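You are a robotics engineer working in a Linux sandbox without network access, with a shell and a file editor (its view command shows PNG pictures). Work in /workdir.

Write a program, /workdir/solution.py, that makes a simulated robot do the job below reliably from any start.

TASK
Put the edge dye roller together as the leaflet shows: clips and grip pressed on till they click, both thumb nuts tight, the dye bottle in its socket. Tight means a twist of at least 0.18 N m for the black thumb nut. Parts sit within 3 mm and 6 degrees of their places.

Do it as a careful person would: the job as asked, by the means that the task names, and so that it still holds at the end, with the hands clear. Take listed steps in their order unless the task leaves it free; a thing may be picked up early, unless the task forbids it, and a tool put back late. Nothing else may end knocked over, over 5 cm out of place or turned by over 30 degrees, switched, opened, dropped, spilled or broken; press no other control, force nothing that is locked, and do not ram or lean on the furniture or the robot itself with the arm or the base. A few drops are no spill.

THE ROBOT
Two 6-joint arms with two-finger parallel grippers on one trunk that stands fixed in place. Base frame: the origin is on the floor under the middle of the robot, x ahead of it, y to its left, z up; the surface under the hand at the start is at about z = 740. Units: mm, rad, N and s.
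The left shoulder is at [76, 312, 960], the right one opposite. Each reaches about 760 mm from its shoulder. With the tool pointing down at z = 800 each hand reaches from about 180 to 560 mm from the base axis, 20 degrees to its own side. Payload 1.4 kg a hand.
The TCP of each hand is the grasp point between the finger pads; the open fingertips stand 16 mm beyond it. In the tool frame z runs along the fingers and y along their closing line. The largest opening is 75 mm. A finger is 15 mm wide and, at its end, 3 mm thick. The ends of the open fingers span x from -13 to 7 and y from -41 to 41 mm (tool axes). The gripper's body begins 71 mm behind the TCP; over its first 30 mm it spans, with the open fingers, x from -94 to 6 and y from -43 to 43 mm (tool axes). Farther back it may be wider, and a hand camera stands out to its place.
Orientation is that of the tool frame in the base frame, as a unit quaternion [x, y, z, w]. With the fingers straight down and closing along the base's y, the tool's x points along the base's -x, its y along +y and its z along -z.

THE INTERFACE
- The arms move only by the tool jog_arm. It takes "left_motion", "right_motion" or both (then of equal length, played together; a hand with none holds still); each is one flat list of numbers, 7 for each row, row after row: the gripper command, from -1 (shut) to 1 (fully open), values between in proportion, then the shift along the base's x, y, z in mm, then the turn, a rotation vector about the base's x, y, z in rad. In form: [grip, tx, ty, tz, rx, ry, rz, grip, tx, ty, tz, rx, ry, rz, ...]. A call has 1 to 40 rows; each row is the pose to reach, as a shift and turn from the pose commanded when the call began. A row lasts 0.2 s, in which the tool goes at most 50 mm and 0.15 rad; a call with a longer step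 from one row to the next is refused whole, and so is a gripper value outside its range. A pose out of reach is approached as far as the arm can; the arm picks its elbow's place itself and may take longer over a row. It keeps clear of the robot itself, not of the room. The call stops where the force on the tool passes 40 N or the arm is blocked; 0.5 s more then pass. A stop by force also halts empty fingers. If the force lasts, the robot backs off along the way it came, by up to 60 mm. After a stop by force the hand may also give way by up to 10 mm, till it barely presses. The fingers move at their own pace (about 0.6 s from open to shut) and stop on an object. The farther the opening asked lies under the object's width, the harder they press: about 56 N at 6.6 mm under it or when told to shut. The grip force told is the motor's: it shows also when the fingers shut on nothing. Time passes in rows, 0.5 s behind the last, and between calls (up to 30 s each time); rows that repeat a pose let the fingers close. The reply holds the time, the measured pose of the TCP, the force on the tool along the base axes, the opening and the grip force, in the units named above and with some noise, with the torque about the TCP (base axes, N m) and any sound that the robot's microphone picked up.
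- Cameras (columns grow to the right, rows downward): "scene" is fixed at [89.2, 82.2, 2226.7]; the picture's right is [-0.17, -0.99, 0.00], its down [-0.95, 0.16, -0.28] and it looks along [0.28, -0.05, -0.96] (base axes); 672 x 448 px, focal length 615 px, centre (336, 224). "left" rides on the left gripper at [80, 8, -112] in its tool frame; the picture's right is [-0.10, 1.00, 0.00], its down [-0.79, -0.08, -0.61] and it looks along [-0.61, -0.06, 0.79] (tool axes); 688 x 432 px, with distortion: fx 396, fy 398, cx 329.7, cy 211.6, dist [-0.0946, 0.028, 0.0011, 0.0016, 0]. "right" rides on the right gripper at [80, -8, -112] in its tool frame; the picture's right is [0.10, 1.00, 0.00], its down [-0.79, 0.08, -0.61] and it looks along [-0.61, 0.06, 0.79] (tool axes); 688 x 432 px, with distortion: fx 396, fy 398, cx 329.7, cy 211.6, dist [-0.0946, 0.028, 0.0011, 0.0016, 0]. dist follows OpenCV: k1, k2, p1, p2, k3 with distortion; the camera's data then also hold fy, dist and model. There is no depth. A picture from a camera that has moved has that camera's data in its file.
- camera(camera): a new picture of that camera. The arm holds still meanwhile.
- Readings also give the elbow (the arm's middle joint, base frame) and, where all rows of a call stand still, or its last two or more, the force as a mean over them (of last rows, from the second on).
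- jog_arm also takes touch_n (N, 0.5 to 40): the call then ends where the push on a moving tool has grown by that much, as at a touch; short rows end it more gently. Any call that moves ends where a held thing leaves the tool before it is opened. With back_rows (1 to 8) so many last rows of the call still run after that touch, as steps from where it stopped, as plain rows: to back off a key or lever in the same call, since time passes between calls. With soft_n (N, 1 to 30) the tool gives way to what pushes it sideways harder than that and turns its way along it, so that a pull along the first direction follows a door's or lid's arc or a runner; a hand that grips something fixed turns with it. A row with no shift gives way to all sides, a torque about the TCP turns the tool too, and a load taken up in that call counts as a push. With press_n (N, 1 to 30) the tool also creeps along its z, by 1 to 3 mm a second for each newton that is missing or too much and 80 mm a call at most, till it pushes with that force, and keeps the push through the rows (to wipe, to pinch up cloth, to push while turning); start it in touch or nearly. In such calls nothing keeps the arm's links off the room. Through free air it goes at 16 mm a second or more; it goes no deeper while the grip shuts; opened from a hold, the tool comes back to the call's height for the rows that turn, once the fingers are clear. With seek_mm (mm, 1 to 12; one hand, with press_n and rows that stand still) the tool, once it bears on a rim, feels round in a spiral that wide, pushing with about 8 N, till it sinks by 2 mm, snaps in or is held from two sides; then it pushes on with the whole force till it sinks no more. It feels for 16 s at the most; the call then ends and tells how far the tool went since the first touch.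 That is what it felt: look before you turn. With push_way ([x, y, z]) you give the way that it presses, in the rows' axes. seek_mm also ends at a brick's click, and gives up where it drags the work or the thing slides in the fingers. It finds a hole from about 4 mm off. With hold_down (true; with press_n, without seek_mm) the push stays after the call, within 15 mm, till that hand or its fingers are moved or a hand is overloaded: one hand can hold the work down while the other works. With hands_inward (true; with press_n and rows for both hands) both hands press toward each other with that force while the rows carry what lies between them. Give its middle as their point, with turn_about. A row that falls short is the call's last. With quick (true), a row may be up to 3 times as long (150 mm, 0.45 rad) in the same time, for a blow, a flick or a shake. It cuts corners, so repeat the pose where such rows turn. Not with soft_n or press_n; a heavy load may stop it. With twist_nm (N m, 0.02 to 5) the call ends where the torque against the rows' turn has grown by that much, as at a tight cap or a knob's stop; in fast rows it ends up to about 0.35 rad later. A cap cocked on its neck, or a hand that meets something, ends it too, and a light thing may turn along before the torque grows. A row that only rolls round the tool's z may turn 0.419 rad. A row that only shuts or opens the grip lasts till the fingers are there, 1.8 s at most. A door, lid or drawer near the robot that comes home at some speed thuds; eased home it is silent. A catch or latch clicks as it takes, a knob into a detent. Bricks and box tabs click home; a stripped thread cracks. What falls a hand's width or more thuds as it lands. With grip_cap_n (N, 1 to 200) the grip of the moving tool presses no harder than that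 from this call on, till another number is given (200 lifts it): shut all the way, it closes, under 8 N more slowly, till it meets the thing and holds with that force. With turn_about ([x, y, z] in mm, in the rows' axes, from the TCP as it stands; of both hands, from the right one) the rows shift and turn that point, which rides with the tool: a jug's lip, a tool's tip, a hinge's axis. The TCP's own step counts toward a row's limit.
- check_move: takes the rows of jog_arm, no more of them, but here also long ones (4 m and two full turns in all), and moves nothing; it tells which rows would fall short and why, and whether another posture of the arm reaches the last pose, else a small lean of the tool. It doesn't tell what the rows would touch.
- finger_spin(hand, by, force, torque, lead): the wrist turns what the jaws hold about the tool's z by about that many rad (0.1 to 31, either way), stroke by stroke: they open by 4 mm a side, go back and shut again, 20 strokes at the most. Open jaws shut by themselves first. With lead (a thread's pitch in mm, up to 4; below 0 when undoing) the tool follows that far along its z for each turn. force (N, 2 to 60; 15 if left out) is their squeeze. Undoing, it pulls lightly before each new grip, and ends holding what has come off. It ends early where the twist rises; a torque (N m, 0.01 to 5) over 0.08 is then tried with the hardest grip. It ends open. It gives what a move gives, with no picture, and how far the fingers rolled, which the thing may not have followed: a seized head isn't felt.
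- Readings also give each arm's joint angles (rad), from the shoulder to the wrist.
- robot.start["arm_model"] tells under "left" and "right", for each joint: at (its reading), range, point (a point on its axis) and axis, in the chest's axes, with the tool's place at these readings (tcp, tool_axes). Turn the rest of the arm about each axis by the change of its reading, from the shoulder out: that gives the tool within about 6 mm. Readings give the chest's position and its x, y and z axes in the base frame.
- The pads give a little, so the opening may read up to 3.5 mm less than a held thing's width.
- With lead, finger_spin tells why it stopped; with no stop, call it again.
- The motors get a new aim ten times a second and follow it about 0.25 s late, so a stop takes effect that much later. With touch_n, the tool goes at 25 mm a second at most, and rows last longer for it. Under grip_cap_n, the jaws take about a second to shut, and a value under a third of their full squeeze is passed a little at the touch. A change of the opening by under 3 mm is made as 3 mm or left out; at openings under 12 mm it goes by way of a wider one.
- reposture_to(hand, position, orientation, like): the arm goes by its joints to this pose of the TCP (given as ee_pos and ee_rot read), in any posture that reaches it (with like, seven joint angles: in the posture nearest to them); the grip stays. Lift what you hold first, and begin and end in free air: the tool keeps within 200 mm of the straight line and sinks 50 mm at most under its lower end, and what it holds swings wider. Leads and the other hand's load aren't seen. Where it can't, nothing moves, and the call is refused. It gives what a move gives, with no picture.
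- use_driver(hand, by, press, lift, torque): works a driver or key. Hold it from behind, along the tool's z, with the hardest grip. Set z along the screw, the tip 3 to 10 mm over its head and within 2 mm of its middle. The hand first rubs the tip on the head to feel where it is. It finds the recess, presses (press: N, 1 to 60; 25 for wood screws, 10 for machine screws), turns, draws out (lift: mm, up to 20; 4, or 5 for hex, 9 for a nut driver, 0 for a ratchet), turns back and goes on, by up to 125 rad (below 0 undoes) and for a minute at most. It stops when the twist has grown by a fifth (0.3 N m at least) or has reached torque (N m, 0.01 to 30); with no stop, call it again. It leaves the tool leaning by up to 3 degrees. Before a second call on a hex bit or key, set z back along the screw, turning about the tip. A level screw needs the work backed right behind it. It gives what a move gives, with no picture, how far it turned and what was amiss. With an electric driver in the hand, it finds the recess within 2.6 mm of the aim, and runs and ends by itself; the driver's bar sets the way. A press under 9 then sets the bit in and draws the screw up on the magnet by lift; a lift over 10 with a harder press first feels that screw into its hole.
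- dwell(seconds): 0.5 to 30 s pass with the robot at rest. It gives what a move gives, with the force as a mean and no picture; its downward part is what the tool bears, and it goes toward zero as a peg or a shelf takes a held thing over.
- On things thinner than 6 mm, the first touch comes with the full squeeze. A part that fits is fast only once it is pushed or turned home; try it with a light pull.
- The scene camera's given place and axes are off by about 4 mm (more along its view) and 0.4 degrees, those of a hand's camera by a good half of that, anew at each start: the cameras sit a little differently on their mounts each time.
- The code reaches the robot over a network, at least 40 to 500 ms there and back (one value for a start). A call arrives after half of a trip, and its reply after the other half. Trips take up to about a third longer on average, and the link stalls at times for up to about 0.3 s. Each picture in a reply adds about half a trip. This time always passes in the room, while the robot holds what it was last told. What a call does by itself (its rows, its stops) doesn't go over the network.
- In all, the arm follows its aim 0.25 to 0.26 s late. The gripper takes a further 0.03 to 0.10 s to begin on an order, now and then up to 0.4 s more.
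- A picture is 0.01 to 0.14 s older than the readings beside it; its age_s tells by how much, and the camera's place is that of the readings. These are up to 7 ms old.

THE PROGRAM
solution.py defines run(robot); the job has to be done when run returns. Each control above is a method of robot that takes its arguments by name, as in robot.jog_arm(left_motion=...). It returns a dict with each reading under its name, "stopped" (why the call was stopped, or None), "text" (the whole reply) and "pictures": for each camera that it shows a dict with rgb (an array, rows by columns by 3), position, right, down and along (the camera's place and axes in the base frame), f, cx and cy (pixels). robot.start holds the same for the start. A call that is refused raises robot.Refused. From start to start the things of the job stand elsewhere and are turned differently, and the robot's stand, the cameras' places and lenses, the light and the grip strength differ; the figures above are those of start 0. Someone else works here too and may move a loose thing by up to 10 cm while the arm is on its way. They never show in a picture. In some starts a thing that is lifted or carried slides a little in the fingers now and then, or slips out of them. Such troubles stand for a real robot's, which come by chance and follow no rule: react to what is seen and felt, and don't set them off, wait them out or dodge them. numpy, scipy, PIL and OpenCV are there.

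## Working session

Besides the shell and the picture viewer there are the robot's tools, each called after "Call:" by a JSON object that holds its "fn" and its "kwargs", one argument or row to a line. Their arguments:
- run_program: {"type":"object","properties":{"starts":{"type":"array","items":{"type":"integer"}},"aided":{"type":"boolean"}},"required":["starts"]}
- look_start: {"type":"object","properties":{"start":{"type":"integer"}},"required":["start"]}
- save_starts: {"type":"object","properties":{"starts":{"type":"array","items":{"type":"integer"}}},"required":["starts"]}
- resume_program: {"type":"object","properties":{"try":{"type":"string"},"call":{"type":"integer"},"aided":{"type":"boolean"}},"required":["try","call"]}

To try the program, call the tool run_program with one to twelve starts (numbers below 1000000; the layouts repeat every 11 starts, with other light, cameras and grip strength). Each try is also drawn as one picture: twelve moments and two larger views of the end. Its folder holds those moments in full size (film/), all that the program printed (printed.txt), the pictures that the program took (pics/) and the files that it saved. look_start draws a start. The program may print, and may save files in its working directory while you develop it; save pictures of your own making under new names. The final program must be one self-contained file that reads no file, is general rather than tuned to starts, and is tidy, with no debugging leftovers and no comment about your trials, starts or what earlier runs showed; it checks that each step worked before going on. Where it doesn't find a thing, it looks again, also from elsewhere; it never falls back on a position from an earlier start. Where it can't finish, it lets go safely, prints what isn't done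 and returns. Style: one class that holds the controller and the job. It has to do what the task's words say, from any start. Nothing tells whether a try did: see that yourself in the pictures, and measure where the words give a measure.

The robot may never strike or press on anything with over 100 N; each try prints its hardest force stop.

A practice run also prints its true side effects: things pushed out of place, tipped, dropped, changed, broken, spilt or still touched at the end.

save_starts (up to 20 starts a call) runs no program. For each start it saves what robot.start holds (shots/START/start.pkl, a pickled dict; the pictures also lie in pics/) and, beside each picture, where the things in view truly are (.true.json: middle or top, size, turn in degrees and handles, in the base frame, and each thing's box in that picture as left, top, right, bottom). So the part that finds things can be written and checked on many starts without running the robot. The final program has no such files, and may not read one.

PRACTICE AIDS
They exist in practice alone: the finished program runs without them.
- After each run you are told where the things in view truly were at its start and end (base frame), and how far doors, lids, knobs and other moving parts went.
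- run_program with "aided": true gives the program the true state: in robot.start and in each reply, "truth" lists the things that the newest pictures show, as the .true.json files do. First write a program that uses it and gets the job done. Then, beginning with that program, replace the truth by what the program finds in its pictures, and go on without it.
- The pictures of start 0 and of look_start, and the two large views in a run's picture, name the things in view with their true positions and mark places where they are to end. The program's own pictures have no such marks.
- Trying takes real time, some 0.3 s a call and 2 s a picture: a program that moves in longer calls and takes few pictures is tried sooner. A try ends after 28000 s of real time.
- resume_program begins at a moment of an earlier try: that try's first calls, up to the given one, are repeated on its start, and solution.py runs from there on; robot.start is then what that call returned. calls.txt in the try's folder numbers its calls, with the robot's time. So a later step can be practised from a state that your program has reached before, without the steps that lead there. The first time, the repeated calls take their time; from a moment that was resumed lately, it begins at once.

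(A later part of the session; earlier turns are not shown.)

Call:
{"fn": "run_program", "kwargs": {
  "starts": [121,122,123,124,125,126,127,128,129,130,131]
}}

```text
start 121: the program ran to its end; ended at 1657 s after 654 calls; force stops 0; side effects: none; picture: runs/018_start121/film.png
truly, at the start (base frame, mm): dye trough middle [550.0, 440.0, 759.0], turned 3.0 degrees; small dye bottle middle [471.0, 356.0, 797.0], turned 77.0 degrees; bearing cheek middle [480.0, 293.0, 772.0], turned -100.0 degrees; bearing cheek middle [470.0, 233.0, 772.0], turned -100.0 degrees; black wiper bar middle [562.0, 238.0, 761.0], turned -100.0 degrees; brass roller middle [497.0, -286.0, 781.0], turned -180.0 degrees; steel work plate middle [547.0, -423.0, 763.0], turned -90.0 degrees; blue guide fence middle [548.0, -497.0, 771.0], turned -90.0 degrees; red bearing clip middle [428.0, 35.0, 747.0], turned 153.0 degrees; red bearing clip middle [653.0, 175.0, 747.0], turned -17.0 degrees; black turning grip middle [586.0, -241.0, 765.0], turned -90.0 degrees; black thumb nut middle [352.0, -235.0, 752.0], turned -77.0 degrees; black thumb nut middle [682.0, -122.0, 752.0], turned -34.0 degrees; roller parts board middle [505.0, 263.0, 750.0], turned -100.0 degrees; roller rest middle [547.0, -372.0, 762.0], turned -90.0 degrees
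truly, at the end (base frame, mm): dye trough middle [534.0, -49.0, 766.0], turned -90.0 degrees; small dye bottle middle [563.0, 29.0, 801.0], turned 62.0 degrees; bearing cheek middle [533.0, -86.0, 775.0], turned -90.0 degrees; bearing cheek middle [533.0, -14.0, 775.0], turned -90.0 degrees; black wiper bar middle [559.0, -50.0, 794.0], turned -90.0 degrees; brass roller middle [525.0, -58.0, 788.0], turned 180.0 degrees; steel work plate middle [532.0, -38.0, 811.0], turned -90.0 degrees; blue guide fence middle [532.0, -23.0, 823.0], turned -91.0 degrees; red bearing clip middle [525.0, -14.0, 800.0], turned -90.0 degrees; red bearing clip middle [525.0, -86.0, 800.0], turned 90.0 degrees; black turning grip middle [525.0, -109.0, 788.0], turned 1.0 degrees; black thumb nut middle [463.0, -22.0, 830.0], turned -25.0 degrees; black thumb nut middle [603.0, -22.0, 830.0], turned -48.0 degrees

start 122: the program ran to its end; ended at 1414 s after 611 calls; force stops 0; side effects: none; picture: runs/018_start122/film.png
truly, at the start (base frame, mm): dye trough middle [259.0, 140.0, 754.0], turned -148.0 degrees; small dye bottle middle [390.0, -31.0, 756.0], turned -178.0 degrees; bearing cheek middle [548.0, 149.0, 772.0], turned -105.0 degrees; bearing cheek middle [533.0, 91.0, 772.0], turned -105.0 degrees; black wiper bar middle [625.0, 87.0, 761.0], turned -105.0 degrees; brass roller middle [427.0, -437.0, 781.0], turned 166.0 degrees; steel work plate middle [442.0, -582.0, 763.0], turned -104.0 degrees; blue guide fence middle [425.0, -654.0, 771.0], turned -104.0 degrees; red bearing clip middle [446.0, -318.0, 747.0], turned 143.0 degrees; red bearing clip middle [655.0, 43.0, 747.0], turned 115.0 degrees; black turning grip middle [524.0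, -415.0, 765.0], turned -104.0 degrees; black thumb nut middle [344.0, -206.0, 752.0], turned -35.0 degrees; black thumb nut middle [667.0, -337.0, 752.0], turned -46.0 degrees; roller rest middle [454.0, -533.0, 762.0], turned -104.0 degrees
truly, at the end (base frame, mm): dye trough middle [483.0, -199.0, 766.0], turned 90.0 degrees; small dye bottle middle [514.0, -121.0, 801.0], turned 157.0 degrees; bearing cheek middle [483.0, -237.0, 775.0], turned -90.0 degrees; bearing cheek middle [483.0, -163.0, 775.0], turned -90.0 degrees; black wiper bar middle [509.0, -200.0, 794.0], turned -90.0 degrees; brass roller middle [474.0, -207.0, 788.0], turned 178.0 degrees; steel work plate middle [483.0, -189.0, 811.0], turned -90.0 degrees; blue guide fence middle [482.0, -174.0, 823.0], turned -90.0 degrees; red bearing clip middle [475.0, -237.0, 800.0], turned 90.0 degrees; red bearing clip middle [475.0, -162.0, 800.0], turned 89.0 degrees; black turning grip middle [474.0, -258.0, 788.0], turned 164.0 degrees; black thumb nut middle [413.0, -172.0, 830.0], turned 137.0 degrees; black thumb nut middle [553.0, -172.0, 830.0], turned -52.0 degrees; roller rest middle [455.0, -533.0, 762.0], turned -104.0 degrees

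start 123: the program ran to its end; ended at 1961 s after 752 calls; force stops 0; side effects: none; picture: runs/018_start123/film.png
truly, at the start (base frame, mm): dye trough middle [398.0, 382.0, 763.0], turned 158.0 degrees; small dye bottle middle [503.0, 533.0, 756.0], turned 19.0 degrees; bearing cheek middle [473.0, 322.0, 772.0], turned -71.0 degrees; bearing cheek middle [492.0, 265.0, 772.0], turned -71.0 degrees; black wiper bar middle [571.0, 313.0, 761.0], turned -71.0 degrees; brass roller middle [534.0, -246.0, 781.0], turned 158.0 degrees; steel work plate middle [529.0, -392.0, 763.0], turned -112.0 degrees; blue guide fence middle [501.0, -461.0, 771.0], turned -112.0 degrees; red bearing clip middle [660.0, -21.0, 747.0], turned 33.0 degrees; red bearing clip middle [526.0, -1.0, 759.0], turned 98.0 degrees; black turning grip middle [634.0, -238.0, 765.0], turned -112.0 degrees; black thumb nut middle [362.0, -116.0, 752.0], turned -31.0 degrees; black thumb nut middle [364.0, -20.0, 752.0], turned 111.0 degrees; roller parts board middle [510.0, 308.0, 750.0], turned -71.0 degrees; roller rest middle [548.0, -344.0, 762.0], turned -112.0 degrees
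truly, at the end (base frame, mm): dye trough middle [534.0, 1.0, 766.0], turned 90.0 degrees; small dye bottle middle [564.0, 78.0, 801.0], turned -42.0 degrees; bearing cheek middle [533.0, -37.0, 775.0], turned -90.0 degrees; bearing cheek middle [533.0, 37.0, 775.0], turned -90.0 degrees; black wiper bar middle [559.0, -2.0, 794.0], turned -90.0 degrees; brass roller middle [525.0, -8.0, 788.0], turned 179.0 degrees; steel work plate middle [532.0, 12.0, 811.0], turned -90.0 degrees; blue guide fence middle [534.0, 27.0, 823.0], turned -90.0 degrees; red bearing clip middle [525.0, 37.0, 800.0], turned 90.0 degrees; red bearing clip middle [525.0, -37.0, 800.0], turned 90.0 degrees; black turning grip middle [525.0, -59.0, 788.0], turned 179.0 degrees; black thumb nut middle [603.0, 28.0, 830.0], turned -9.0 degrees; black thumb nut middle [463.0, 28.0, 830.0], turned 146.0 degrees
While trying to fit the grip: the grip does not go in.

start 124: the program ran to its end; ended at 1355 s after 595 calls; force stops 0; side effects: none; picture: runs/018_start124/film.png
truly, at the start (base frame, mm): dye trough middle [500.0, 471.0, 754.0], turned -37.0 degrees; small dye bottle middle [734.0, 278.0, 789.0], turned -108.0 degrees; bearing cheek middle [529.0, 266.0, 772.0], turned -92.0 degrees; bearing cheek middle [527.0, 206.0, 772.0], turned -92.0 degrees; black wiper bar middle [617.0, 222.0, 761.0], turned -92.0 degrees; brass roller middle [417.0, -236.0, 781.0], turned 171.0 degrees; steel work plate middle [444.0, -379.0, 763.0], turned -99.0 degrees; blue guide fence middle [432.0, -452.0, 771.0], turned -99.0 degrees; red bearing clip middle [662.0, 180.0, 747.0], turned -27.0 degrees; red bearing clip middle [428.0, 284.0, 747.0], turned 176.0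 degrees; black turning grip middle [512.0, -205.0, 765.0], turned -99.0 degrees; black thumb nut middle [585.0, -581.0, 752.0], turned -7.0 degrees; black thumb nut middle [703.0, -226.0, 752.0], turned -65.0 degrees; roller rest middle [452.0, -328.0, 762.0], turned -99.0 degrees
truly, at the end (base frame, mm): dye trough middle [533.0, -50.0, 766.0], turned -90.0 degrees; small dye bottle middle [564.0, 28.0, 801.0], turned -153.0 degrees; bearing cheek middle [533.0, -87.0, 775.0], turned -90.0 degrees; bearing cheek middle [533.0, -13.0, 775.0], turned -90.0 degrees; black wiper bar middle [559.0, -50.0, 794.0], turned -90.0 degrees; brass roller middle [525.0, -58.0, 788.0], turned 179.0 degrees; steel work plate middle [534.0, -38.0, 811.0], turned -90.0 degrees; blue guide fence middle [534.0, -23.0, 823.0], turned -90.0 degrees; red bearing clip middle [525.0, -87.0, 800.0], turned -89.0 degrees; red bearing clip middle [525.0, -13.0, 800.0], turned 89.0 degrees; black turning grip middle [525.0, -109.0, 788.0], turned 147.0 degrees; black thumb nut middle [463.0, -22.0, 830.0], turned 39.0 degrees; black thumb nut middle [603.0, -22.0, 830.0], turned -64.0 degrees

start 125: the program ran to its end; ended at 1573 s after 651 calls; force stops 0; side effects: none; picture: runs/018_start125/film.png
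truly, at the start (base frame, mm): dye trough middle [701.0, 373.0, 754.0], turned -147.0 degrees; small dye bottle middle [656.0, 231.0, 789.0], turned 147.0 degrees; bearing cheek middle [467.0, 266.0, 772.0], turned -94.0 degrees; bearing cheek middle [463.0, 206.0, 772.0], turned -94.0 degrees; black wiper bar middle [554.0, 220.0, 761.0], turned -94.0 degrees; brass roller middle [380.0, -271.0, 781.0], turned 173.0 degrees; steel work plate middle [413.0, -413.0, 763.0], turned -97.0 degrees; blue guide fence middle [404.0, -487.0, 771.0], turned -97.0 degrees; red bearing clip middle [576.0, 418.0, 747.0], turned -70.0 degrees; red bearing clip middle [406.0, 68.0, 747.0], turned 77.0 degrees; black turning grip middle [474.0, -237.0, 765.0], turned -97.0 degrees; black thumb nut middle [379.0, -62.0, 752.0], turned 152.0 degrees; black thumb nut middle [404.0, -159.0, 752.0], turned -92.0 degrees; roller rest middle [419.0, -362.0, 762.0], turned -97.0 degrees; roller parts board middle [495.0, 239.0, 750.0], turned -94.0 degrees
truly, at the end (base frame, mm): dye trough middle [534.0, -50.0, 766.0], turned 90.0 degrees; small dye bottle middle [564.0, 28.0, 801.0], turned 102.0 degrees; bearing cheek middle [533.0, -86.0, 775.0], turned -90.0 degrees; bearing cheek middle [533.0, -13.0, 775.0], turned -90.0 degrees; black wiper bar middle [559.0, -51.0, 794.0], turned -90.0 degrees; brass roller middle [525.0, -58.0, 788.0], turned 1.0 degrees; steel work plate middle [532.0, -38.0, 811.0], turned -90.0 degrees; blue guide fence middle [533.0, -23.0, 823.0], turned -90.0 degrees; red bearing clip middle [525.0, -12.0, 800.0], turned -89.0 degrees; red bearing clip middle [525.0, -86.0, 800.0], turned 91.0 degrees; black turning grip middle [525.0, -109.0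, 788.0], turned 94.0 degrees; black thumb nut middle [463.0, -22.0, 830.0], turned 66.0 degrees; black thumb nut middle [603.0, -22.0, 830.0], turned -50.0 degrees

start 126: the program ran to its end; ended at 1580 s after 624 calls; force stops 0; side effects: none; picture: runs/018_start126/film.png
truly, at the start (base frame, mm): dye trough middle [546.0, 399.0, 763.0], turned -47.0 degrees; small dye bottle middle [756.0, 382.0, 789.0], turned -171.0 degrees; bearing cheek middle [503.0, 292.0, 772.0], turned -91.0 degrees; bearing cheek middle [502.0, 232.0, 772.0], turned -91.0 degrees; black wiper bar middle [592.0, 251.0, 761.0], turned -91.0 degrees; brass roller middle [505.0, -296.0, 781.0], turned 159.0 degrees; steel work plate middle [502.0, -442.0, 763.0], turned -111.0 degrees; blue guide fence middle [475.0, -511.0, 771.0], turned -111.0 degrees; red bearing clip middle [407.0, 247.0, 747.0], turned 120.0 degrees; red bearing clip middle [669.0, -50.0, 747.0], turned 153.0 degrees; black turning grip middle [605.0, -287.0, 765.0], turned -111.0 degrees; black thumb nut middle [662.0, 104.0, 752.0], turned -11.0 degrees; black thumb nut middle [387.0, -67.0, 752.0], turned 148.0 degrees; roller parts board middle [533.0, 267.0, 750.0], turned -91.0 degrees; roller rest middle [520.0, -394.0, 762.0], turned -111.0 degrees
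truly, at the end (base frame, mm): dye trough middle [533.0, -50.0, 766.0], turned -90.0 degrees; small dye bottle middle [563.0, 28.0, 801.0], turned 144.0 degrees; bearing cheek middle [533.0, -87.0, 775.0], turned -90.0 degrees; bearing cheek middle [533.0, -13.0, 775.0], turned -90.0 degrees; black wiper bar middle [559.0, -50.0, 794.0], turned -90.0 degrees; brass roller middle [525.0, -59.0, 788.0], turned 178.0 degrees; steel work plate middle [534.0, -38.0, 811.0], turned -90.0 degrees; blue guide fence middle [533.0, -24.0, 823.0], turned -90.0 degrees; red bearing clip middle [525.0, -12.0, 800.0], turned 90.0 degrees; red bearing clip middle [525.0, -87.0, 800.0], turned 90.0 degrees; black turning grip middle [524.0, -109.0, 788.0], turned 101.0 degrees; black thumb nut middle [603.0, -22.0, 830.0], turned -56.0 degrees; black thumb nut middle [463.0, -22.0, 830.0], turned 78.0 degrees

start 127: the program ran to its end; ended at 1324 s after 527 calls; force stops 0; side effects: none; picture: runs/018_start127/film.png
truly, at the start (base frame, mm): dye trough middle [652.0, 233.0, 754.0], turned -86.0 degrees; small dye bottle middle [470.0, 131.0, 768.0], turned 14.0 degrees; bearing cheek middle [398.0, 354.0, 772.0], turned -80.0 degrees; bearing cheek middle [409.0, 295.0, 772.0], turned -80.0 degrees; black wiper bar middle [494.0, 330.0, 761.0], turned -80.0 degrees; brass roller middle [416.0, -182.0, 781.0], turned 152.0 degrees; steel work plate middle [396.0, -326.0, 763.0], turned -118.0 degrees; blue guide fence middle [361.0, -392.0, 771.0], turned -118.0 degrees; red bearing clip middle [426.0, 52.0, 747.0], turned -35.0 degrees; red bearing clip middle [424.0, 232.0, 756.0], turned 30.0 degrees; black turning grip middle [516.0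, -184.0, 765.0], turned -118.0 degrees; black thumb nut middle [682.0, 114.0, 752.0], turned -48.0 degrees; black thumb nut middle [654.0, -62.0, 752.0], turned -104.0 degrees; roller parts board middle [432.0, 334.0, 750.0], turned -80.0 degrees; roller rest middle [419.0, -281.0, 762.0], turned -118.0 degrees
truly, at the end (base frame, mm): dye trough middle [534.0, 49.0, 766.0], turned -90.0 degrees; small dye bottle middle [292.0, 90.0, 756.0], turned 0.0 degrees; bearing cheek middle [533.0, 14.0, 775.0], turned -90.0 degrees; bearing cheek middle [533.0, 86.0, 775.0], turned -90.0 degrees; black wiper bar middle [559.0, 50.0, 794.0], turned -90.0 degrees; brass roller middle [524.0, 41.0, 788.0], turned 180.0 degrees; steel work plate middle [533.0, 62.0, 811.0], turned -90.0 degrees; blue guide fence middle [533.0, 77.0, 823.0], turned -90.0 degrees; red bearing clip middle [525.0, 14.0, 800.0], turned -90.0 degrees; red bearing clip middle [525.0, 86.0, 800.0], turned 90.0 degrees; black turning grip middle [524.0, -10.0, 788.0], turned 1.0 degrees; black thumb nut middle [591.0, 80.0, 830.0], turned -46.0 degrees; black thumb nut middle [463.0, 78.0, 830.0], turned -119.0 degrees
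While trying to fit the nut: the nut is not where it was.
While trying to fit the nut: the nut does not seem to sit.
While trying to fit the nut: the nut is not where it was.
While trying to fit the nut: the nut is not where it was.
While trying to fit the nut: the nut is not where it was.
While trying to fit the nut: the nut is not where it was.
While trying to fit the nut: the nut is not where it was.
While trying to fit the nut: the nut is not where it was.
Could not fit the nut. Not done: nut, bottle.

start 128: the program ran to its end; ended at 1495 s after 645 calls; force stops 0; side effects: none; picture: runs/018_start128/film.png
truly, at the start (base frame, mm): dye trough middle [440.0, 486.0, 763.0], turned -166.0 degrees; small dye bottle middle [707.0, 416.0, 789.0], turned -98.0 degrees; bearing cheek middle [489.0, 373.0, 772.0], turned -92.0 degrees; bearing cheek middle [486.0, 313.0, 772.0], turned -92.0 degrees; black wiper bar middle [577.0, 329.0, 761.0], turned -92.0 degrees; brass roller middle [430.0, -175.0, 781.0], turned -176.0 degrees; steel work plate middle [489.0, -308.0, 763.0], turned -86.0 degrees; blue guide fence middle [494.0, -383.0, 771.0], turned -86.0 degrees; red bearing clip middle [503.0, 173.0, 747.0], turned -104.0 degrees; red bearing clip middle [630.0, 168.0, 747.0], turned 48.0 degrees; black turning grip middle [517.0, -124.0, 765.0], turned -86.0 degrees; black thumb nut middle [530.0, -494.0, 752.0], turned -33.0 degrees; black thumb nut middle [735.0, -214.0, 752.0], turned 127.0 degrees; roller rest middle [485.0, -258.0, 762.0], turned -86.0 degrees; roller parts board middle [518.0, 347.0, 750.0], turned -92.0 degrees
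truly, at the end (base frame, mm): dye trough middle [583.0, 50.0, 766.0], turned 90.0 degrees; small dye bottle middle [614.0, 128.0, 801.0], turned -173.0 degrees; bearing cheek middle [583.0, 86.0, 775.0], turned -90.0 degrees; bearing cheek middle [583.0, 14.0, 775.0], turned -90.0 degrees; black wiper bar middle [609.0, 48.0, 794.0], turned -90.0 degrees; brass roller middle [575.0, 42.0, 788.0], turned 180.0 degrees; steel work plate middle [584.0, 62.0, 811.0], turned -90.0 degrees; blue guide fence middle [583.0, 77.0, 823.0], turned -90.0 degrees; red bearing clip middle [575.0, 86.0, 800.0], turned -90.0 degrees; red bearing clip middle [575.0, 14.0, 800.0], turned 90.0 degrees; black turning grip middle [575.0, -9.0, 788.0], turned 180.0 degrees; black thumb nut middle [513.0, 78.0, 830.0], turned 44.0 degrees; black thumb nut middle [653.0, 78.0, 830.0], turned -110.0 degrees

start 129: the program ran to its end; ended at 1156 s after 475 calls; force stops 0; side effects: none; picture: runs/018_start129/film.png
truly, at the start (base frame, mm): dye trough middle [364.0, 333.0, 763.0], turned 103.0 degrees; small dye bottle middle [673.0, 212.0, 789.0], turned 105.0 degrees; bearing cheek middle [447.0, 252.0, 772.0], turned -75.0 degrees; bearing cheek middle [463.0, 194.0, 772.0], turned -75.0 degrees; black wiper bar middle [544.0, 237.0, 761.0], turned -75.0 degrees; brass roller middle [409.0, -231.0, 781.0], turned 167.0 degrees; steel work plate middle [425.0, -376.0, 763.0], turned -103.0 degrees; blue guide fence middle [407.0, -448.0, 771.0], turned -103.0 degrees; red bearing clip middle [418.0, 8.0, 747.0], turned -54.0 degrees; red bearing clip middle [552.0, 435.0, 747.0], turned 111.0 degrees; black turning grip middle [506.0, -208.0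, 765.0], turned -103.0 degrees; black thumb nut middle [650.0, -57.0, 752.0], turned 107.0 degrees; black thumb nut middle [616.0, -237.0, 752.0], turned -159.0 degrees; roller rest middle [437.0, -326.0, 762.0], turned -103.0 degrees; roller parts board middle [482.0, 236.0, 750.0], turned -75.0 degrees
truly, at the end (base frame, mm): dye trough middle [532.0, -51.0, 766.0], turned -90.0 degrees; small dye bottle middle [673.0, 212.0, 789.0], turned 105.0 degrees; bearing cheek middle [606.0, 112.0, 752.0], turned -16.0 degrees; bearing cheek middle [533.0, -14.0, 775.0], turned -90.0 degrees; black wiper bar middle [544.0, 237.0, 761.0], turned -75.0 degrees; brass roller middle [409.0, -231.0, 781.0], turned 167.0 degrees; steel work plate middle [425.0, -376.0, 763.0], turned -103.0 degrees; blue guide fence middle [407.0, -448.0, 771.0], turned -103.0 degrees; red bearing clip middle [418.0, 8.0, 747.0], turned -54.0 degrees; red bearing clip middle [552.0, 435.0, 747.0], turned 111.0 degrees; black turning grip middle [506.0, -208.0, 765.0], turned -103.0 degrees; black thumb nut middle [650.0, -57.0, 752.0], turned 107.0 degrees; black thumb nut middle [616.0, -237.0, 752.0], turned -159.0 degrees
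While trying to fit the cheek: the cheek has slipped out.
While trying to find the cheek: no cheek can be found.
While trying to fit the cheek: the cheek was missed.
While trying to find the cheek: no cheek can be found.
While trying to fit the cheek: the cheek cannot be brought to its place.
While trying to find the cheek: no cheek can be found.
Could not find the cheek. Not done: cheek, roller, wiper, clip, grip, plate, fence, nut, bottle.

start 130: the program ran to its end; ended at 2016 s after 838 calls; force stops 0; side effects: none; picture: runs/018_start130/film.png
truly, at the start (base frame, mm): dye trough middle [348.0, 356.0, 754.0], turned 119.0 degrees; small dye bottle middle [547.0, 551.0, 789.0], turned -63.0 degrees; bearing cheek middle [508.0, 375.0, 772.0], turned -90.0 degrees; bearing cheek middle [508.0, 315.0, 772.0], turned -90.0 degrees; black wiper bar middle [598.0, 335.0, 761.0], turned -90.0 degrees; brass roller middle [435.0, -165.0, 781.0], turned -179.0 degrees; steel work plate middle [488.0, -300.0, 763.0], turned -89.0 degrees; blue guide fence middle [489.0, -375.0, 771.0], turned -89.0 degrees; red bearing clip middle [432.0, 280.0, 747.0], turned 169.0 degrees; red bearing clip middle [667.0, 241.0, 747.0], turned -138.0 degrees; black turning grip middle [524.0, -118.0, 765.0], turned -89.0 degrees; black thumb nut middle [351.0, -14.0, 752.0], turned 19.0 degrees; black thumb nut middle [690.0, -75.0, 752.0], turned -8.0 degrees; roller rest middle [487.0, -249.0, 762.0], turned -89.0 degrees; roller parts board middle [538.0, 350.0, 750.0], turned -90.0 degrees
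truly, at the end (base frame, mm): dye trough middle [532.0, 51.0, 766.0], turned 90.0 degrees; small dye bottle middle [563.0, 128.0, 801.0], turned -109.0 degrees; bearing cheek middle [533.0, 14.0, 775.0], turned -90.0 degrees; bearing cheek middle [533.0, 86.0, 775.0], turned -90.0 degrees; black wiper bar middle [559.0, 53.0, 794.0], turned -90.0 degrees; brass roller middle [525.0, 42.0, 788.0], turned 180.0 degrees; steel work plate middle [534.0, 62.0, 811.0], turned -90.0 degrees; blue guide fence middle [534.0, 77.0, 823.0], turned -90.0 degrees; red bearing clip middle [525.0, 86.0, 800.0], turned -91.0 degrees; red bearing clip middle [525.0, 14.0, 800.0], turned -89.0 degrees; black turning grip middle [525.0, -9.0, 788.0], turned 179.0 degrees; black thumb nut middle [463.0, 78.0, 830.0], turned -40.0 degrees; black thumb nut middle [603.0, 78.0, 830.0], turned 97.0 degrees
While trying to fit the clip: the clip does not go in.
While trying to fit the clip: the clip does not go in.

start 131: the program ran to its end; ended at 1279 s after 585 calls; force stops 0; side effects: none; picture: runs/018_start131/film.png
truly, at the start (base frame, mm): dye trough middle [670.0, 349.0, 754.0], turned -100.0 degrees; small dye bottle middle [319.0, 294.0, 789.0], turned -51.0 degrees; bearing cheek middle [463.0, 554.0, 772.0], turned -86.0 degrees; bearing cheek middle [466.0, 495.0, 772.0], turned -86.0 degrees; black wiper bar middle [555.0, 520.0, 761.0], turned -86.0 degrees; brass roller middle [530.0, -15.0, 781.0], turned 157.0 degrees; steel work plate middle [522.0, -161.0, 763.0], turned -113.0 degrees; blue guide fence middle [493.0, -229.0, 771.0], turned -113.0 degrees; red bearing clip middle [384.0, 602.0, 747.0], turned 66.0 degrees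; red bearing clip middle [423.0, 368.0, 748.0], turned 51.0 degrees; black turning grip middle [630.0, -9.0, 765.0], turned -113.0 degrees; black thumb nut middle [661.0, -49.0, 761.0], turned 64.0 degrees; black thumb nut middle [591.0, 104.0, 752.0], turned 33.0 degrees; roller parts board middle [494.0, 531.0, 750.0], turned -86.0 degrees; roller rest middle [542.0, -114.0, 762.0], turned -113.0 degrees
truly, at the end (base frame, mm): dye trough middle [484.0, 201.0, 766.0], turned -90.0 degrees; small dye bottle middle [512.0, 278.0, 801.0], turned 114.0 degrees; bearing cheek middle [483.0, 164.0, 775.0], turned -90.0 degrees; black wiper bar middle [509.0, 201.0, 794.0], turned -90.0 degrees; brass roller middle [475.0, 192.0, 788.0], turned 180.0 degrees; steel work plate middle [484.0, 210.0, 811.0], turned -90.0 degrees; blue guide fence middle [482.0, 226.0, 823.0], turned -90.0 degrees; red bearing clip middle [475.0, 236.0, 800.0], turned 89.0 degrees; red bearing clip middle [475.0, 164.0, 800.0], turned 90.0 degrees; black turning grip middle [475.0, 141.0, 788.0], turned 0.0 degrees; black thumb nut middle [553.0, 228.0, 830.0], turned 3.0 degrees; black thumb nut middle [413.0, 228.0, 830.0], turned -41.0 degrees; roller parts board middle [494.0, 531.0, 750.0], turned -86.0 degrees
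```

```bash
cd /workdir && grep -v '^       pic' runs/018_start129/log.txt | sed -n '/fit the cheek/,$p' | cut -c1-220 | head -90
```

```text
[99 210s] == fit the cheek
[99 210s] PICK cheek (463.4 196.7 748.8)(15.4 0.2 0.4) left seat 1 cost 2.0 w 10 skew (0 0 0) z (0.48 0.14 -0.87) x (-0.84 -0.23 -0.50) -> z (0.50 0.00 -0.87) x (-0.87 -0.00 -0.50)
[113 236s] held open 9.3 vs plan (1.2 -0.3 -0.4)(-1.1 0.2 0.3)
[118 245s] lined up cheek 1 (-1.3 0.1 18.7)(-0.2 0.1 -0.2) F (-1.9 1.4 -0.6) lag (-0.6 0.5 -0.7)
[119 247s] lower cheek 1 (1.5 0.5 15.2)(-0.0 -0.0 0.1) F (-4.5 3.0 -1.6) lag (1.4 0.5 1.4)
[120 249s] lower cheek 1 (0.9 -0.1 9.9)(0.0 0.1 -0.0) F (0.9 -1.0 -0.9) lag (0.8 -0.2 -0.5)
[121 251s] lower cheek 1 (0.1 0.5 2.7)(0.0 0.1 0.0) F (-4.7 3.9 -0.4) lag (1.4 -0.3 -0.0)
[122 253s] lower cheek 1 (0.8 1.2 0.4)(-0.1 -0.1 0.1) F (-4.3 2.5 1.4) lag (1.9 0.5 4.9)
[123 255s] lower cheek 1 (1.5 0.3 0.8)(-0.2 -0.1 -0.0) F (4.9 -4.1 1.3) lag (2.7 -0.3 7.7)
[124 258s] in cheek 1 (1.6 0.8 0.3)(-0.0 0.1 -0.1) 0 F (-2.2 1.9 -0.5) lag (1.9 -0.5 2.4)
[130 264s] released cheek 1 (0.9 -0.0 -0.3)(0.0 -0.5 -0.2) 0.69 0.70 [ 0.1 -0.1  0.1]
       cheek:0.70(0.1 -0.1 0.1)0.3
[130 264s] == fit the cheek
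[130 264s] PICK cheek (447.4 254.5 749.3)(15.4 0.0 0.3) left seat 0 cost 2.8 w 10 skew (0 0 0) z (0.68 0.19 -0.71) x (-0.68 -0.18 -0.71) -> z (0.71 0.00 -0.71) x (-0.71 -0.00 -0.71)
[140 279s] held open 9.3 vs plan (-1.5 0.1 -0.0)(0.0 -0.3 -0.4)
[141 283s]    !! stopped in row 15 (left hand): the held thing left the tool; the commanded pose is now the measured one
[141 283s] LOST cheek has slipped out
[141 283s] MISHAP the cheek has slipped out
[142 286s] == find the cheek
[144 288s] recognise cheek (534 -12 775) 50 0.27 (572.6 20.1 751.0)(-55.2 -0.2 -0.1) 
[146 290s] recognise cheek (560 -11 763) 50 0.46 (584.3 -1.9 751.3)(-23.6 -0.1 -0.4) 
[148 293s] recognise cheek (560 -11 763) 130 0.49 (503.1 98.9 748.6)(-165.4 4.2 -11.1) askew
[152 305s] recognise cheek (534 -294 763) 45 0.28 (501.0 -280.4 744.8)(77.8 -2.1 12.7) askew
[155 315s] recognise cheek (570 227 763) 45 0.29 (520.3 264.2 748.6)(104.9 -0.0 -0.1) 
[157 319s] recognise cheek (407 310 763) 45 0.37 (388.8 279.5 748.1)(-74.8 -0.2 0.1) 
[160 329s] recognise cheek (534 -252 763) 45 0.28 (504.2 -266.5 744.0)(-104.3 -1.7 -12.3) askew
[162 336s] recognise cheek (310 -600 740) 130 0.26 (183.4 -550.8 740.1)(-90.1 0.2 0.1) 
[164 340s] recognise cheek (510 -600 740) 130 0.33 (564.2 -750.4 741.5)(-179.6 -0.0 0.1) 
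[166 344s] recognise cheek (710 -600 740) 130 0.37 (745.5 -749.6 739.5)(-179.2 0.2 -0.0) 
[168 350s] recognise cheek (310 -400 740) 130 0.47 (183.0 -499.9 739.7)(-90.0 -0.1 0.2) 
[170 354s] recognise cheek (510 -400 740) 130 0.46 (510.2 -411.6 736.6)(76.9 -0.7 -11.2) askew
[172 358s] recognise cheek (710 -400 740) 130 0.12 (672.5 -349.3 739.6)(179.0 -0.2 0.1) 
[174 364s] recognise cheek (310 -200 740) 130 0.42 (373.3 -205.2 746.3)(82.9 -5.4 -13.2) askew
[176 369s] recognise cheek (510 -200 740) 130 0.63 (522.3 -84.7 751.1)(180.0 -0.0 -0.1) 
       cheek:0.61(7.5 10.4 0.1)0.1
[178 374s] recognise cheek (537 -85 774) 35 0.26 (609.4 -70.9 751.5)(-127.4 0.0 0.1) 
[180 381s] recognise cheek (710 -200 740) 130 0.71 (770.7 -151.8 740.3)(-13.8 0.0 -1.0) 
[182 386s] recognise cheek (310 0 740) 130 0.45 (425.7 112.8 746.2)(115.7 -7.1 3.8) askew
[185 398s] recognise cheek (510 0 740) 130 0.48 (456.7 -37.3 750.8)(-78.5 0.3 0.2) 
[187 403s] recognise cheek (710 0 740) 130 0.50 (610.4 -51.8 739.9)(-89.4 0.1 0.1) 
[189 409s] recognise cheek (310 200 740) 130 0.54 (192.6 134.3 739.4)(-90.1 0.0 0.6) 
[191 414s] recognise cheek (510 200 740) 130 0.29 (404.9 276.2 748.3)(-74.5 0.1 0.0) 
[193 418s] recognise cheek (710 200 740) 130 0.60 (907.2 227.4 737.9)(161.7 -0.1 1.9) 
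[195 424s] recognise cheek (310 400 740) 130 0.33 (370.3 324.0 747.9)(-79.7 -3.3 12.7) askew
[197 428s] recognise cheek (510 400 740) 130 0.52 (435.4 256.5 758.7)(18.6 -2.9 5.4) askew
       cheek:0.52(0.0 2.5 10.1)7.5
[199 433s] recognise cheek (435 254 782) 35 0.37 (416.6 245.3 747.9)(15.6 -0.1 0.2) 
[201 439s] recognise cheek (710 400 740) 130 0.35 (849.6 270.8 739.6)(3.5 0.1 0.1) 
[203 444s] recognise cheek (310 600 740) 130 0.54 (240.3 703.6 739.5)(-121.9 0.0 -0.6) 
       cheek:0.44(14.0 53.4 -0.4)4.8
[205 448s] recognise cheek (249 753 763) 35 0.53 (208.1 785.4 741.2)(33.5 -0.0 0.6) 
[207 453s] recognise cheek (510 600 740) 130 0.43 (588.3 664.0 741.2)(179.6 0.2 0.5) 
[209 458s] recognise cheek (710 600 740) 130 0.52 (764.1 658.1 741.8)(179.9 -0.1 -1.2) 
[209 458s] MISHAP no cheek can be found
[210 461s] == find the cheek
[212 467s] recognise cheek (534 -12 775) 50 0.48 (578.6 -0.0 751.3)(-23.4 0.0 -0.1) 
[214 469s] recognise cheek (560 -11 763) 50 0.42 (594.0 -5.3 758.7)(156.1 11.0 -1.5) askew
[216 472s] recognise cheek (560 -11 763) 130 0.48 (506.8 99.5 740.9)(-164.7 0.4 -10.8) askew
[220 484s] recognise cheek (535 -286 763) 45 0.25 (503.3 -264.6 747.9)(-103.0 0.0 0.1) 
[223 494s] recognise cheek (570 227 763) 45 0.40 (539.7 256.2 758.5)(-72.1 5.2 11.9) askew
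[226 504s] recognise cheek (543 -250 763) 45 0.21 (510.5 -241.4 748.3)(76.7 -0.2 0.2) 
[229 514s] recognise cheek (407 310 763) 45 0.36 (387.8 283.6 739.9)(105.2 -0.2 -0.1) 
[232 523s] recognise cheek (310 -600 740) 130 0.27 (184.5 -600.5 741.2)(-89.8 -0.1 -0.2) 
[234 527s] recognise cheek (510 -600 740) 130 0.33 (565.7 -752.2 741.9)(-179.8 -0.1 0.2) 
[236 531s] recognise cheek (710 -600 740) 130 0.34 (755.3 -766.7 739.2)(-179.9 0.1 -0.0) 
[238 537s] recognise cheek (310 -400 740) 130 0.49 (183.3 -483.2 739.8)(90.0 -0.0 -0.3) 
[240 541s] recognise cheek (510 -400 740) 130 0.20 (507.2 -406.7 739.7)(77.1 0.1 0.2) 
[242 545s] recognise cheek (710 -400 740) 130 0.13 (677.0 -350.7 739.6)(180.0 -0.1 -0.0) 
[244 551s] recognise cheek (310 -200 740) 130 0.44 (381.9 -209.3 747.1)(84.0 -4.6 12.7) askew
[246 556s] recognise cheek (510 -200 740) 130 0.65 (511.4 -84.8 751.0)(0.1 0.0 -0.0) 
       cheek:0.63(7.5 9.1 -0.3)0.1
[248 561s] recognise cheek (522 -85 774) 35 0.52 (459.5 -120.0 745.4)(89.6 4.2 -5.8) askew
[250 568s] recognise cheek (710 -200 740) 130 0.66 (771.6 -151.9 738.8)(-13.9 0.2 -0.8) 
[252 573s] recognise cheek (310 0 740) 130 0.47 (430.7 117.3 750.1)(120.1 -8.5 -2.5) askew
[255 586s] recognise cheek (510 0 740) 130 0.61 (459.6 -58.2 747.9)(-90.5 -3.4 10.1) askew
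       cheek:0.56(-3.7 21.0 11.9)19.1
[257 590s] recognise cheek (453 -43 785) 35 0.36 (459.2 -16.6 740.3)(89.9 -0.0 0.3) 
[259 596s] recognise cheek (710 0 740) 130 0.56 (611.1 -49.2 744.3)(-87.4 -9.8 2.8) askew
       cheek:0.67(-9.6 35.0 -0.1)7.9
[261 598s] recognise cheek (607 -11 763) 35 0.49 (609.3 -17.5 740.0)(109.2 0.1 -0.1) 
       cheek:0.41(-16.4 16.5 -0.2)4.2
[261 598s] FOUND cheek (604.9 -5.1 739.9)(109.2 -0.0 0.0)
[261 598s] == fit the cheek
[261 598s] PICK cheek (604.9 -5.1 739.9)(109.2 -0.0 0.0) left seat None cost 24.3 w 10 skew (7 0 0) z (0.14 -0.78 -0.60) x (-0.20 0.58 -0.79) -> z (-0.00 -0.79 -0.61) x (0.00 0.61 -0.79)
[268 609s]    !! left hand out of reach, approached as far as the arm can: row 1 (row 1: the arm is stretched; short by 6.0 mm and 0.017 rad)
[270 610s]    !! left hand out of reach, approached as far as the arm can: row 2 (row 2: the arm is stretched; short by 4.0 mm and 0.017 rad)
[272 611s]    !! left hand out of reach, approached as far as the arm can: row 2 (row 2: the arm is stretched; short by 3.0 mm and 0.017 rad)
[274 612s]    !! left hand out of reach, approached as far as the arm can: row 2 (row 2: the arm is stretched; short by 4.0 mm and 0.017 rad)
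[275 613s] LOST cheek was missed
[275 613s] MISHAP the cheek was missed
```

```bash
cd /workdir && grep -v '^       pic' runs/018_start127/log.txt | sed -n '/fit the nut/,$p' | grep -v "stroke nut" | cut -c1-220 | head -90
```

```text
[371 853s] == fit the nut
[371 853s] PICK nut (655.1 -60.2 740.0)(-0.0 -0.1 -0.0) right seat 0 cost 2.5 w 27 skew (0 0 0) z (0.61 0.35 -0.71) x (-0.61 -0.35 -0.71) -> z (0.18 0.68 -0.71) x (-0.18 -0.68 -0.71)
[376 863s] LOST nut is not where it was
[376 863s] MISHAP the nut is not where it was
[377 867s] == find the nut
[379 869s] recognise nut (655 -60 752) 50 0.40 (600.8 -75.6 748.9)(-61.8 -0.0 70.0) 
       nut:0.40(0.0 0.0 0.0)0.0
[381 874s] recognise nut (593 -78 753) 35 0.74 (582.9 -85.2 740.3)(-0.1 -0.1 0.0) 
       nut:0.73(1.1 -0.1 0.2)0.0
[381 874s] FOUND nut (582.9 -85.1 740.1)(-0.0 -0.0 0.0)
[381 874s] == fit the nut
[381 874s] PICK nut (582.9 -85.1 740.1)(-0.0 -0.0 0.0) right seat 0 cost 2.1 w 27 skew (0 0 0) z (0.43 0.25 -0.87) x (-0.75 -0.43 -0.50) -> z (0.35 0.36 -0.87) x (-0.61 -0.62 -0.50)
[392 896s] held open 26.2 vs plan (-0.2 0.0 -0.6)(0.2 1.1 -0.1)
[396 905s] lined up nut 0 (-0.7 -0.6 15.8)(-0.4 -0.1 -0.0) F (3.1 3.5 -0.3) lag (-0.2 -0.4 -0.2)
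[397 908s] lower nut 0 (-1.6 -0.4 7.9)(-0.3 0.0 -0.0) F (-5.2 -3.7 -1.5) lag (-1.6 -0.1 -3.0)
[398 911s] lower nut 0 (-0.4 -1.6 6.1)(-0.4 -0.3 -0.0) F (-4.1 -2.5 1.8) lag (0.7 -0.4 5.5)
[399 913s] lower nut 0 (-0.6 -0.9 6.1)(-0.4 -0.2 -0.0) F (-1.2 -1.7 2.5) lag (0.4 0.4 7.3)
[402 922s] wiggle nut 0 (-1.2 -1.2 6.2)(-0.5 -0.2 -0.0) [-1.7  0.2] 1.97 F (0.9 1.0 -0.1) lag (1.8 2.0 4.7)
[403 925s] in nut 0 (-1.2 -1.0 6.3)(-0.3 -0.3 -0.0) 0 F (1.5 0.1 0.3) lag (1.2 1.6 3.0)
[409 934s] released nut 0 (-0.7 -0.1 6.3)(0.3 -0.5 0.0) 0.69 0.69 [-0.4  0.2 -0.1]
       nut:0.69(-0.3 0.1 -0.3)0.5
[409 934s] == tighten the nut
[409 934s] strokes nut 0 (-0.3 0.1 5.9)(0.2 -0.5 0.0) left 255 195 7.5
[443 1125s]    !! stopped in row 11 (left hand): the torque grew by the amount asked; the commanded pose is now the measured one
[445 1130s]    !! stopped in row 4 (left hand): the torque grew by the amount asked; the commanded pose is now the measured one
[450 1138s] tight nut 0 (-0.2 -0.1 0.9)(0.8 -0.3 0.0) 2199.6 0.58
[450 1138s] == fit the nut
[450 1138s] PICK nut (682.7 117.3 740.0)(0.0 -0.1 0.0) left seat 1 cost 3.0 w 27 skew (0 0 0) z (0.61 -0.35 -0.71) x (-0.61 0.35 -0.71) -> z (0.62 -0.35 -0.71) x (-0.61 0.35 -0.71)
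[460 1159s] held open 26.2 vs plan (0.6 0.0 1.4)(-0.0 -1.6 0.1)
[471 1183s] lined up nut 1 (-9.8 4.1 7.2)(0.9 2.2 0.0) F (-9.0 3.6 1.0) lag (-3.1 1.6 -2.5)
[472 1187s] lower nut 1 (-10.0 1.8 1.1)(0.4 2.1 0.0) F (-8.9 3.4 4.7) lag (-7.6 1.3 2.1)
[473 1190s] lower nut 1 (-9.5 2.2 0.8)(0.4 2.0 0.0) F (-10.9 5.3 5.7) lag (-7.1 1.5 8.0)
[476 1198s] wiggle nut 1 (-9.8 1.4 1.0)(-0.4 0.3 -0.0) [-9.8 -8.5] 1.31 F (-7.9 3.2 0.4) lag (2.9 -1.9 5.7)
[477 1202s] in nut 1 (-9.8 1.4 0.8)(-0.3 -0.0 -0.0) 0 F (-5.8 3.3 1.1) lag (2.1 -0.8 3.2)
[483 1210s] released nut 1 (-9.8 1.4 0.8)(-0.3 -0.0 -0.0) 0.00 None None
[483 1210s] MISHAP the nut does not seem to sit
[484 1215s] == fit the nut
[484 1215s] PICK nut (593.6 81.3 818.2)(150.2 0.2 0.2) left seat 1 cost 2.5 w 27 skew (0 0 0) z (0.59 -0.16 -0.79) x (-0.77 0.20 -0.61) -> z (0.59 -0.15 -0.79) x (-0.77 0.20 -0.61)
[486 1218s] LOST nut is not where it was
[486 1218s] MISHAP the nut is not where it was
[487 1223s] == find the nut
[489 1225s] recognise nut (594 81 830) 50 0.72 (591.4 82.7 817.9)(-15.8 -0.9 -0.4) 
       nut:0.72(-2.1 1.4 -0.3)0.7
[491 1230s] FOUND nut (591.9 82.6 817.5)(-14.8 -0.8 -0.4)
[491 1230s] == fit the nut
[491 1230s] PICK nut (591.9 82.6 817.5)(-14.8 -0.8 -0.4) left seat 1 cost 3.1 w 27 skew (0 0 0) z (0.62 -0.01 -0.79) x (-0.79 -0.01 -0.62) -> z (0.59 -0.15 -0.79) x (-0.77 0.20 -0.61)
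[493 1235s] LOST nut is not where it was
[493 1235s] MISHAP the nut is not where it was
[494 1240s] == find the nut
[496 1243s] recognise nut (592 83 830) 50 0.72 (591.7 82.6 817.6)(-179.2 1.0 0.5) 
       nut:0.72(-0.2 -0.0 0.0)0.2
[498 1248s] FOUND nut (592.0 82.5 817.4)(-179.8 0.9 0.6)
[498 1248s] == fit the nut
[498 1248s] PICK nut (592.0 82.5 817.4)(-179.8 0.9 0.6) left seat 1 cost 3.6 w 27 skew (0 0 0) z (0.62 -0.01 -0.78) x (-0.78 -0.01 -0.62) -> z (0.59 -0.15 -0.79) x (-0.77 0.20 -0.61)
[500 1253s] LOST nut is not where it was
[500 1253s] MISHAP the nut is not where it was
[501 1258s] == find the nut
[503 1260s] recognise nut (592 83 830) 50 0.70 (591.6 82.6 818.0)(0.9 -0.8 -0.6) 
       nut:0.71(-0.3 0.1 0.5)0.1
[505 1265s] FOUND nut (592.0 82.6 817.6)(0.2 -0.8 -0.6)
[505 1265s] == fit the nut
[505 1265s] PICK nut (592.0 82.6 817.6)(0.2 -0.8 -0.6) left seat 1 cost 3.3 w 27 skew (0 0 0) z (0.60 -0.16 -0.78) x (-0.76 0.20 -0.62) -> z (0.59 -0.15 -0.79) x (-0.77 0.20 -0.61)
[507 1270s] LOST nut is not where it was
[507 1270s] MISHAP the nut is not where it was
[508 1275s] == find the nut
[510 1277s] recognise nut (592 83 830) 50 0.70 (591.3 82.5 817.8)(164.5 1.0 0.6) 
       nut:0.70(-0.9 -0.1 0.3)0.5
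[512 1282s] FOUND nut (591.9 82.3 817.3)(165.2 0.8 0.9)
[512 1282s] == fit the nut
[512 1282s] PICK nut (591.9 82.3 817.3)(165.2 0.8 0.9) left seat 1 cost 3.1 w 27 skew (0 0 0) z (0.69 -0.19 -0.70) x (-0.68 0.17 -0.72) -> z (0.61 -0.35 -0.71) x (-0.61 0.35 -0.71)
[514 1287s] LOST nut is not where it was
[514 1287s] MISHAP the nut is not where it was
[515 1292s] == find the nut
[517 1294s] recognise nut (592 83 830) 50 0.70 (591.3 82.6 818.0)(-15.7 -0.9 -0.5) 
       nut:0.70(-0.3 0.2 0.5)0.4
[519 1299s] FOUND nut (592.0 82.4 817.4)(-14.8 -0.9 -0.5)
[519 1299s] == fit the nut
[519 1299s] PICK nut (592.0 82.4 817.4)(-14.8 -0.9 -0.5) left seat 1 cost 3.5 w 27 skew (0 0 0) z (0.72 -0.01 -0.70) x (-0.70 -0.01 -0.72) -> z (0.61 -0.35 -0.71) x (-0.61 0.35 -0.71)
[521 1304s] LOST nut is not where it was
[521 1304s] MISHAP the nut is not where it was
[522 1309s] == find the nut
[524 1312s] recognise nut (592 83 830) 50 0.71 (591.5 82.7 817.9)(0.9 -0.8 -0.5) 
       nut:0.70(-0.3 0.2 0.4)0.2
[526 1316s] FOUND nut (592.0 82.5 817.4)(0.2 -0.8 -0.7)
[527 1324s] END cpu 54
[527 1324s] left flaws (0.5 0.5 -0.4 -3.3 -0.6 1.7)
[527 1324s] right flaws (-0.6 -1.0 0.6 -0.3 3.4 -0.7)
```

```bash
cd /workdir && awk '/^\[450 .*fit the nut/,/^\[493/' runs/018_start127/log.txt | cut -c1-260; cat dev/ov.py
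```

```text
[450 1138s] == fit the nut
[450 1138s] PICK nut (682.7 117.3 740.0)(0.0 -0.1 0.0) left seat 1 cost 3.0 w 27 skew (0 0 0) z (0.61 -0.35 -0.71) x (-0.61 0.35 -0.71) -> z (0.62 -0.35 -0.71) x (-0.61 0.35 -0.71)
       pic452 l base:0.63(0.9 0.4 -0.9)0.3 plate:0.83(0.0 0.1 -0.5)0.2 fence:0.67(-0.1 0.2 0.1)0.2 nut:0.68(-0.6 0.9 0.4)0.3
       pic455 l plate:0.63(0.2 -0.5 0.3)0.2 base:0.54(0.2 -0.6 0.2)0.3 fence:0.55(-0.0 -0.0 -0.0)0.0 nut:0.62(-0.5 0.3 0.2)0.2
       pic457 l plate:0.00(0.0 0.0 0.0)0.0 fence:0.00(0.0 0.0 0.0)0.0 base:0.67(-0.5 0.7 -0.1)0.2 nut:0.66(-0.3 -0.2 0.2)0.0
       pic460 l plate:0.76(0.3 0.3 1.0)0.5 base:0.51(0.3 -0.5 0.4)0.2 fence:0.00(0.0 0.0 0.0)0.0 nut:0.71(1.7 -0.9 -0.6)2.0
[460 1159s] held open 26.2 vs plan (0.6 0.0 1.4)(-0.0 -1.6 0.1)
       pic462 l fence:0.74(0.3 -0.9 -0.9)0.2 plate:0.82(-0.2 0.2 -0.0)0.2 wiper:0.51(0.1 0.3 0.0)0.4 nut:0.58(-0.1 0.1 0.1)0.2 base:0.66(0.0 -0.0 0.0)0.1 WIDE:0.58(0.0 0.0 0.0)0.0
       pic465 l fence:0.72(-0.3 -0.3 0.1)0.2 plate:0.84(0.2 0.0 -0.0)0.1 wiper:0.51(0.2 -0.1 0.1)0.1 nut:0.61(0.1 -0.1 -0.1)0.1 base:0.66(-0.0 -0.1 0.0)0.1
       pic468 l fence:0.73(0.6 -0.4 0.1)0.2 plate:0.84(0.2 -0.0 -0.0)0.1 wiper:0.53(0.1 -0.1 0.0)0.1 nut:0.61(-0.0 0.0 -0.0)0.1 base:0.69(0.0 -0.1 -0.0)0.0
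       pic471 l fence:0.73(0.6 -0.3 0.2)0.2 plate:0.83(0.1 -0.0 -0.0)0.1 wiper:0.54(0.1 -0.1 0.0)0.2 nut:0.61(0.0 -0.0 -0.0)0.0 base:0.67(-0.0 -0.1 0.0)0.0
[471 1183s] lined up nut 1 (-9.8 4.1 7.2)(0.9 2.2 0.0) F (-9.0 3.6 1.0) lag (-3.1 1.6 -2.5)
[472 1187s] lower nut 1 (-10.0 1.8 1.1)(0.4 2.1 0.0) F (-8.9 3.4 4.7) lag (-7.6 1.3 2.1)
[473 1190s] lower nut 1 (-9.5 2.2 0.8)(0.4 2.0 0.0) F (-10.9 5.3 5.7) lag (-7.1 1.5 8.0)
[476 1198s] wiggle nut 1 (-9.8 1.4 1.0)(-0.4 0.3 -0.0) [-9.8 -8.5] 1.31 F (-7.9 3.2 0.4) lag (2.9 -1.9 5.7)
[477 1202s] in nut 1 (-9.8 1.4 0.8)(-0.3 -0.0 -0.0) 0 F (-5.8 3.3 1.1) lag (2.1 -0.8 3.2)
       pic483 l base:0.00(0.0 0.0 0.0)0.0 nut:0.00(0.0 0.0 0.0)0.0
[483 1210s] released nut 1 (-9.8 1.4 0.8)(-0.3 -0.0 -0.0) 0.00 None None
[483 1210s] MISHAP the nut does not seem to sit
[484 1215s] == fit the nut
[484 1215s] PICK nut (593.6 81.3 818.2)(150.2 0.2 0.2) left seat 1 cost 2.5 w 27 skew (0 0 0) z (0.59 -0.16 -0.79) x (-0.77 0.20 -0.61) -> z (0.59 -0.15 -0.79) x (-0.77 0.20 -0.61)
       pic486 l nut:0.00(0.0 0.0 0.0)0.0 WIDE:0.00(0.0 0.0 0.0)0.0
[486 1218s] LOST nut is not where it was
[486 1218s] MISHAP the nut is not where it was
[487 1223s] == find the nut
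       pic489 l fence:0.41(0.7 1.9 -0.7)0.1 plate:0.74(0.2 -0.1 -0.1)0.0 base:0.41(-0.3 0.3 0.3)0.1
[489 1225s] recognise nut (594 81 830) 50 0.72 (591.4 82.7 817.9)(-15.8 -0.9 -0.4) 
       nut:0.72(-2.1 1.4 -0.3)0.7
       pic491 l base:0.66(1.0 1.9 -0.3)0.1 plate:0.77(-0.0 -0.1 0.2)0.1 fence:0.70(0.1 -0.1 0.0)0.1 nut:0.66(0.6 -0.1 -0.5)0.1
[491 1230s] FOUND nut (591.9 82.6 817.5)(-14.8 -0.8 -0.4)
[491 1230s] == fit the nut
[491 1230s] PICK nut (591.9 82.6 817.5)(-14.8 -0.8 -0.4) left seat 1 cost 3.1 w 27 skew (0 0 0) z (0.62 -0.01 -0.79) x (-0.79 -0.01 -0.62) -> z (0.59 -0.15 -0.79) x (-0.77 0.20 -0.61)
       pic493 l nut:0.00(0.0 0.0 0.0)0.0 WIDE:0.00(0.0 0.0 0.0)0.0
[493 1235s] LOST nut is not where it was
"""ov.py run pic [pic..] : overlay of the belief after each picture (next picture at or after that call); env Z=zoom on thing name, RAW=1 raw, RAW=2 both"""
exec(open('/workdir/dev/wrap.py').read())
ims=[]; run=None; sc=float(os.environ.get('S',1)); Zm=os.environ.get('Z'); RAW=int(os.environ.get('RAW',0))
for a in sys.argv[1:]:
    if not a.isdigit(): run=a; continue
    k=int(a); k=next(i for i in range(k,k+30) if os.path.exists(f'/workdir/runs/{run}/st/p{i}.pkl'))
    p,h=picture(run,k); j=restore(run,k); arm=j.arms[h=='right']; cam=j.camera_of(arm); sc_=j.around(arm)
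    for raw in ((0,),(1,),(1,0))[RAW]:
        im=draw(p,cam,sc_[5:],sc_,sc) if not raw else cv2.resize(p['rgb'],None,fx=sc,fy=sc,interpolation=cv2.INTER_CUBIC)
        if Zm:
            pt=j.tool(arm)[:3,3]+j.tool(arm)[:3,2]*14 if Zm=='tcp' else min((carry(j.pose_of(t),t.sort.middle) for t in j.known(KINDS[Zm])),key=lambda c:norm(c-j.tool(arm)[:3,3]))
            u,v=(project(p,cam,pt)[0]*sc).astype(int); W=int(os.environ.get('W',220)); im=np.pad(im,((W,W),(W,W),(0,0)))[max(v,0)+W//4:max(v,0)+2*W-W//4,max(u,0):max(u,0)+2*W]
        im=im[::-1,::-1].copy(); cv2.putText(im,f'{run} {k}',(4,16),0,.5,(255,255,0),1); ims.append(im)
show(ims,cols=int(os.environ.get('C',2)))
```

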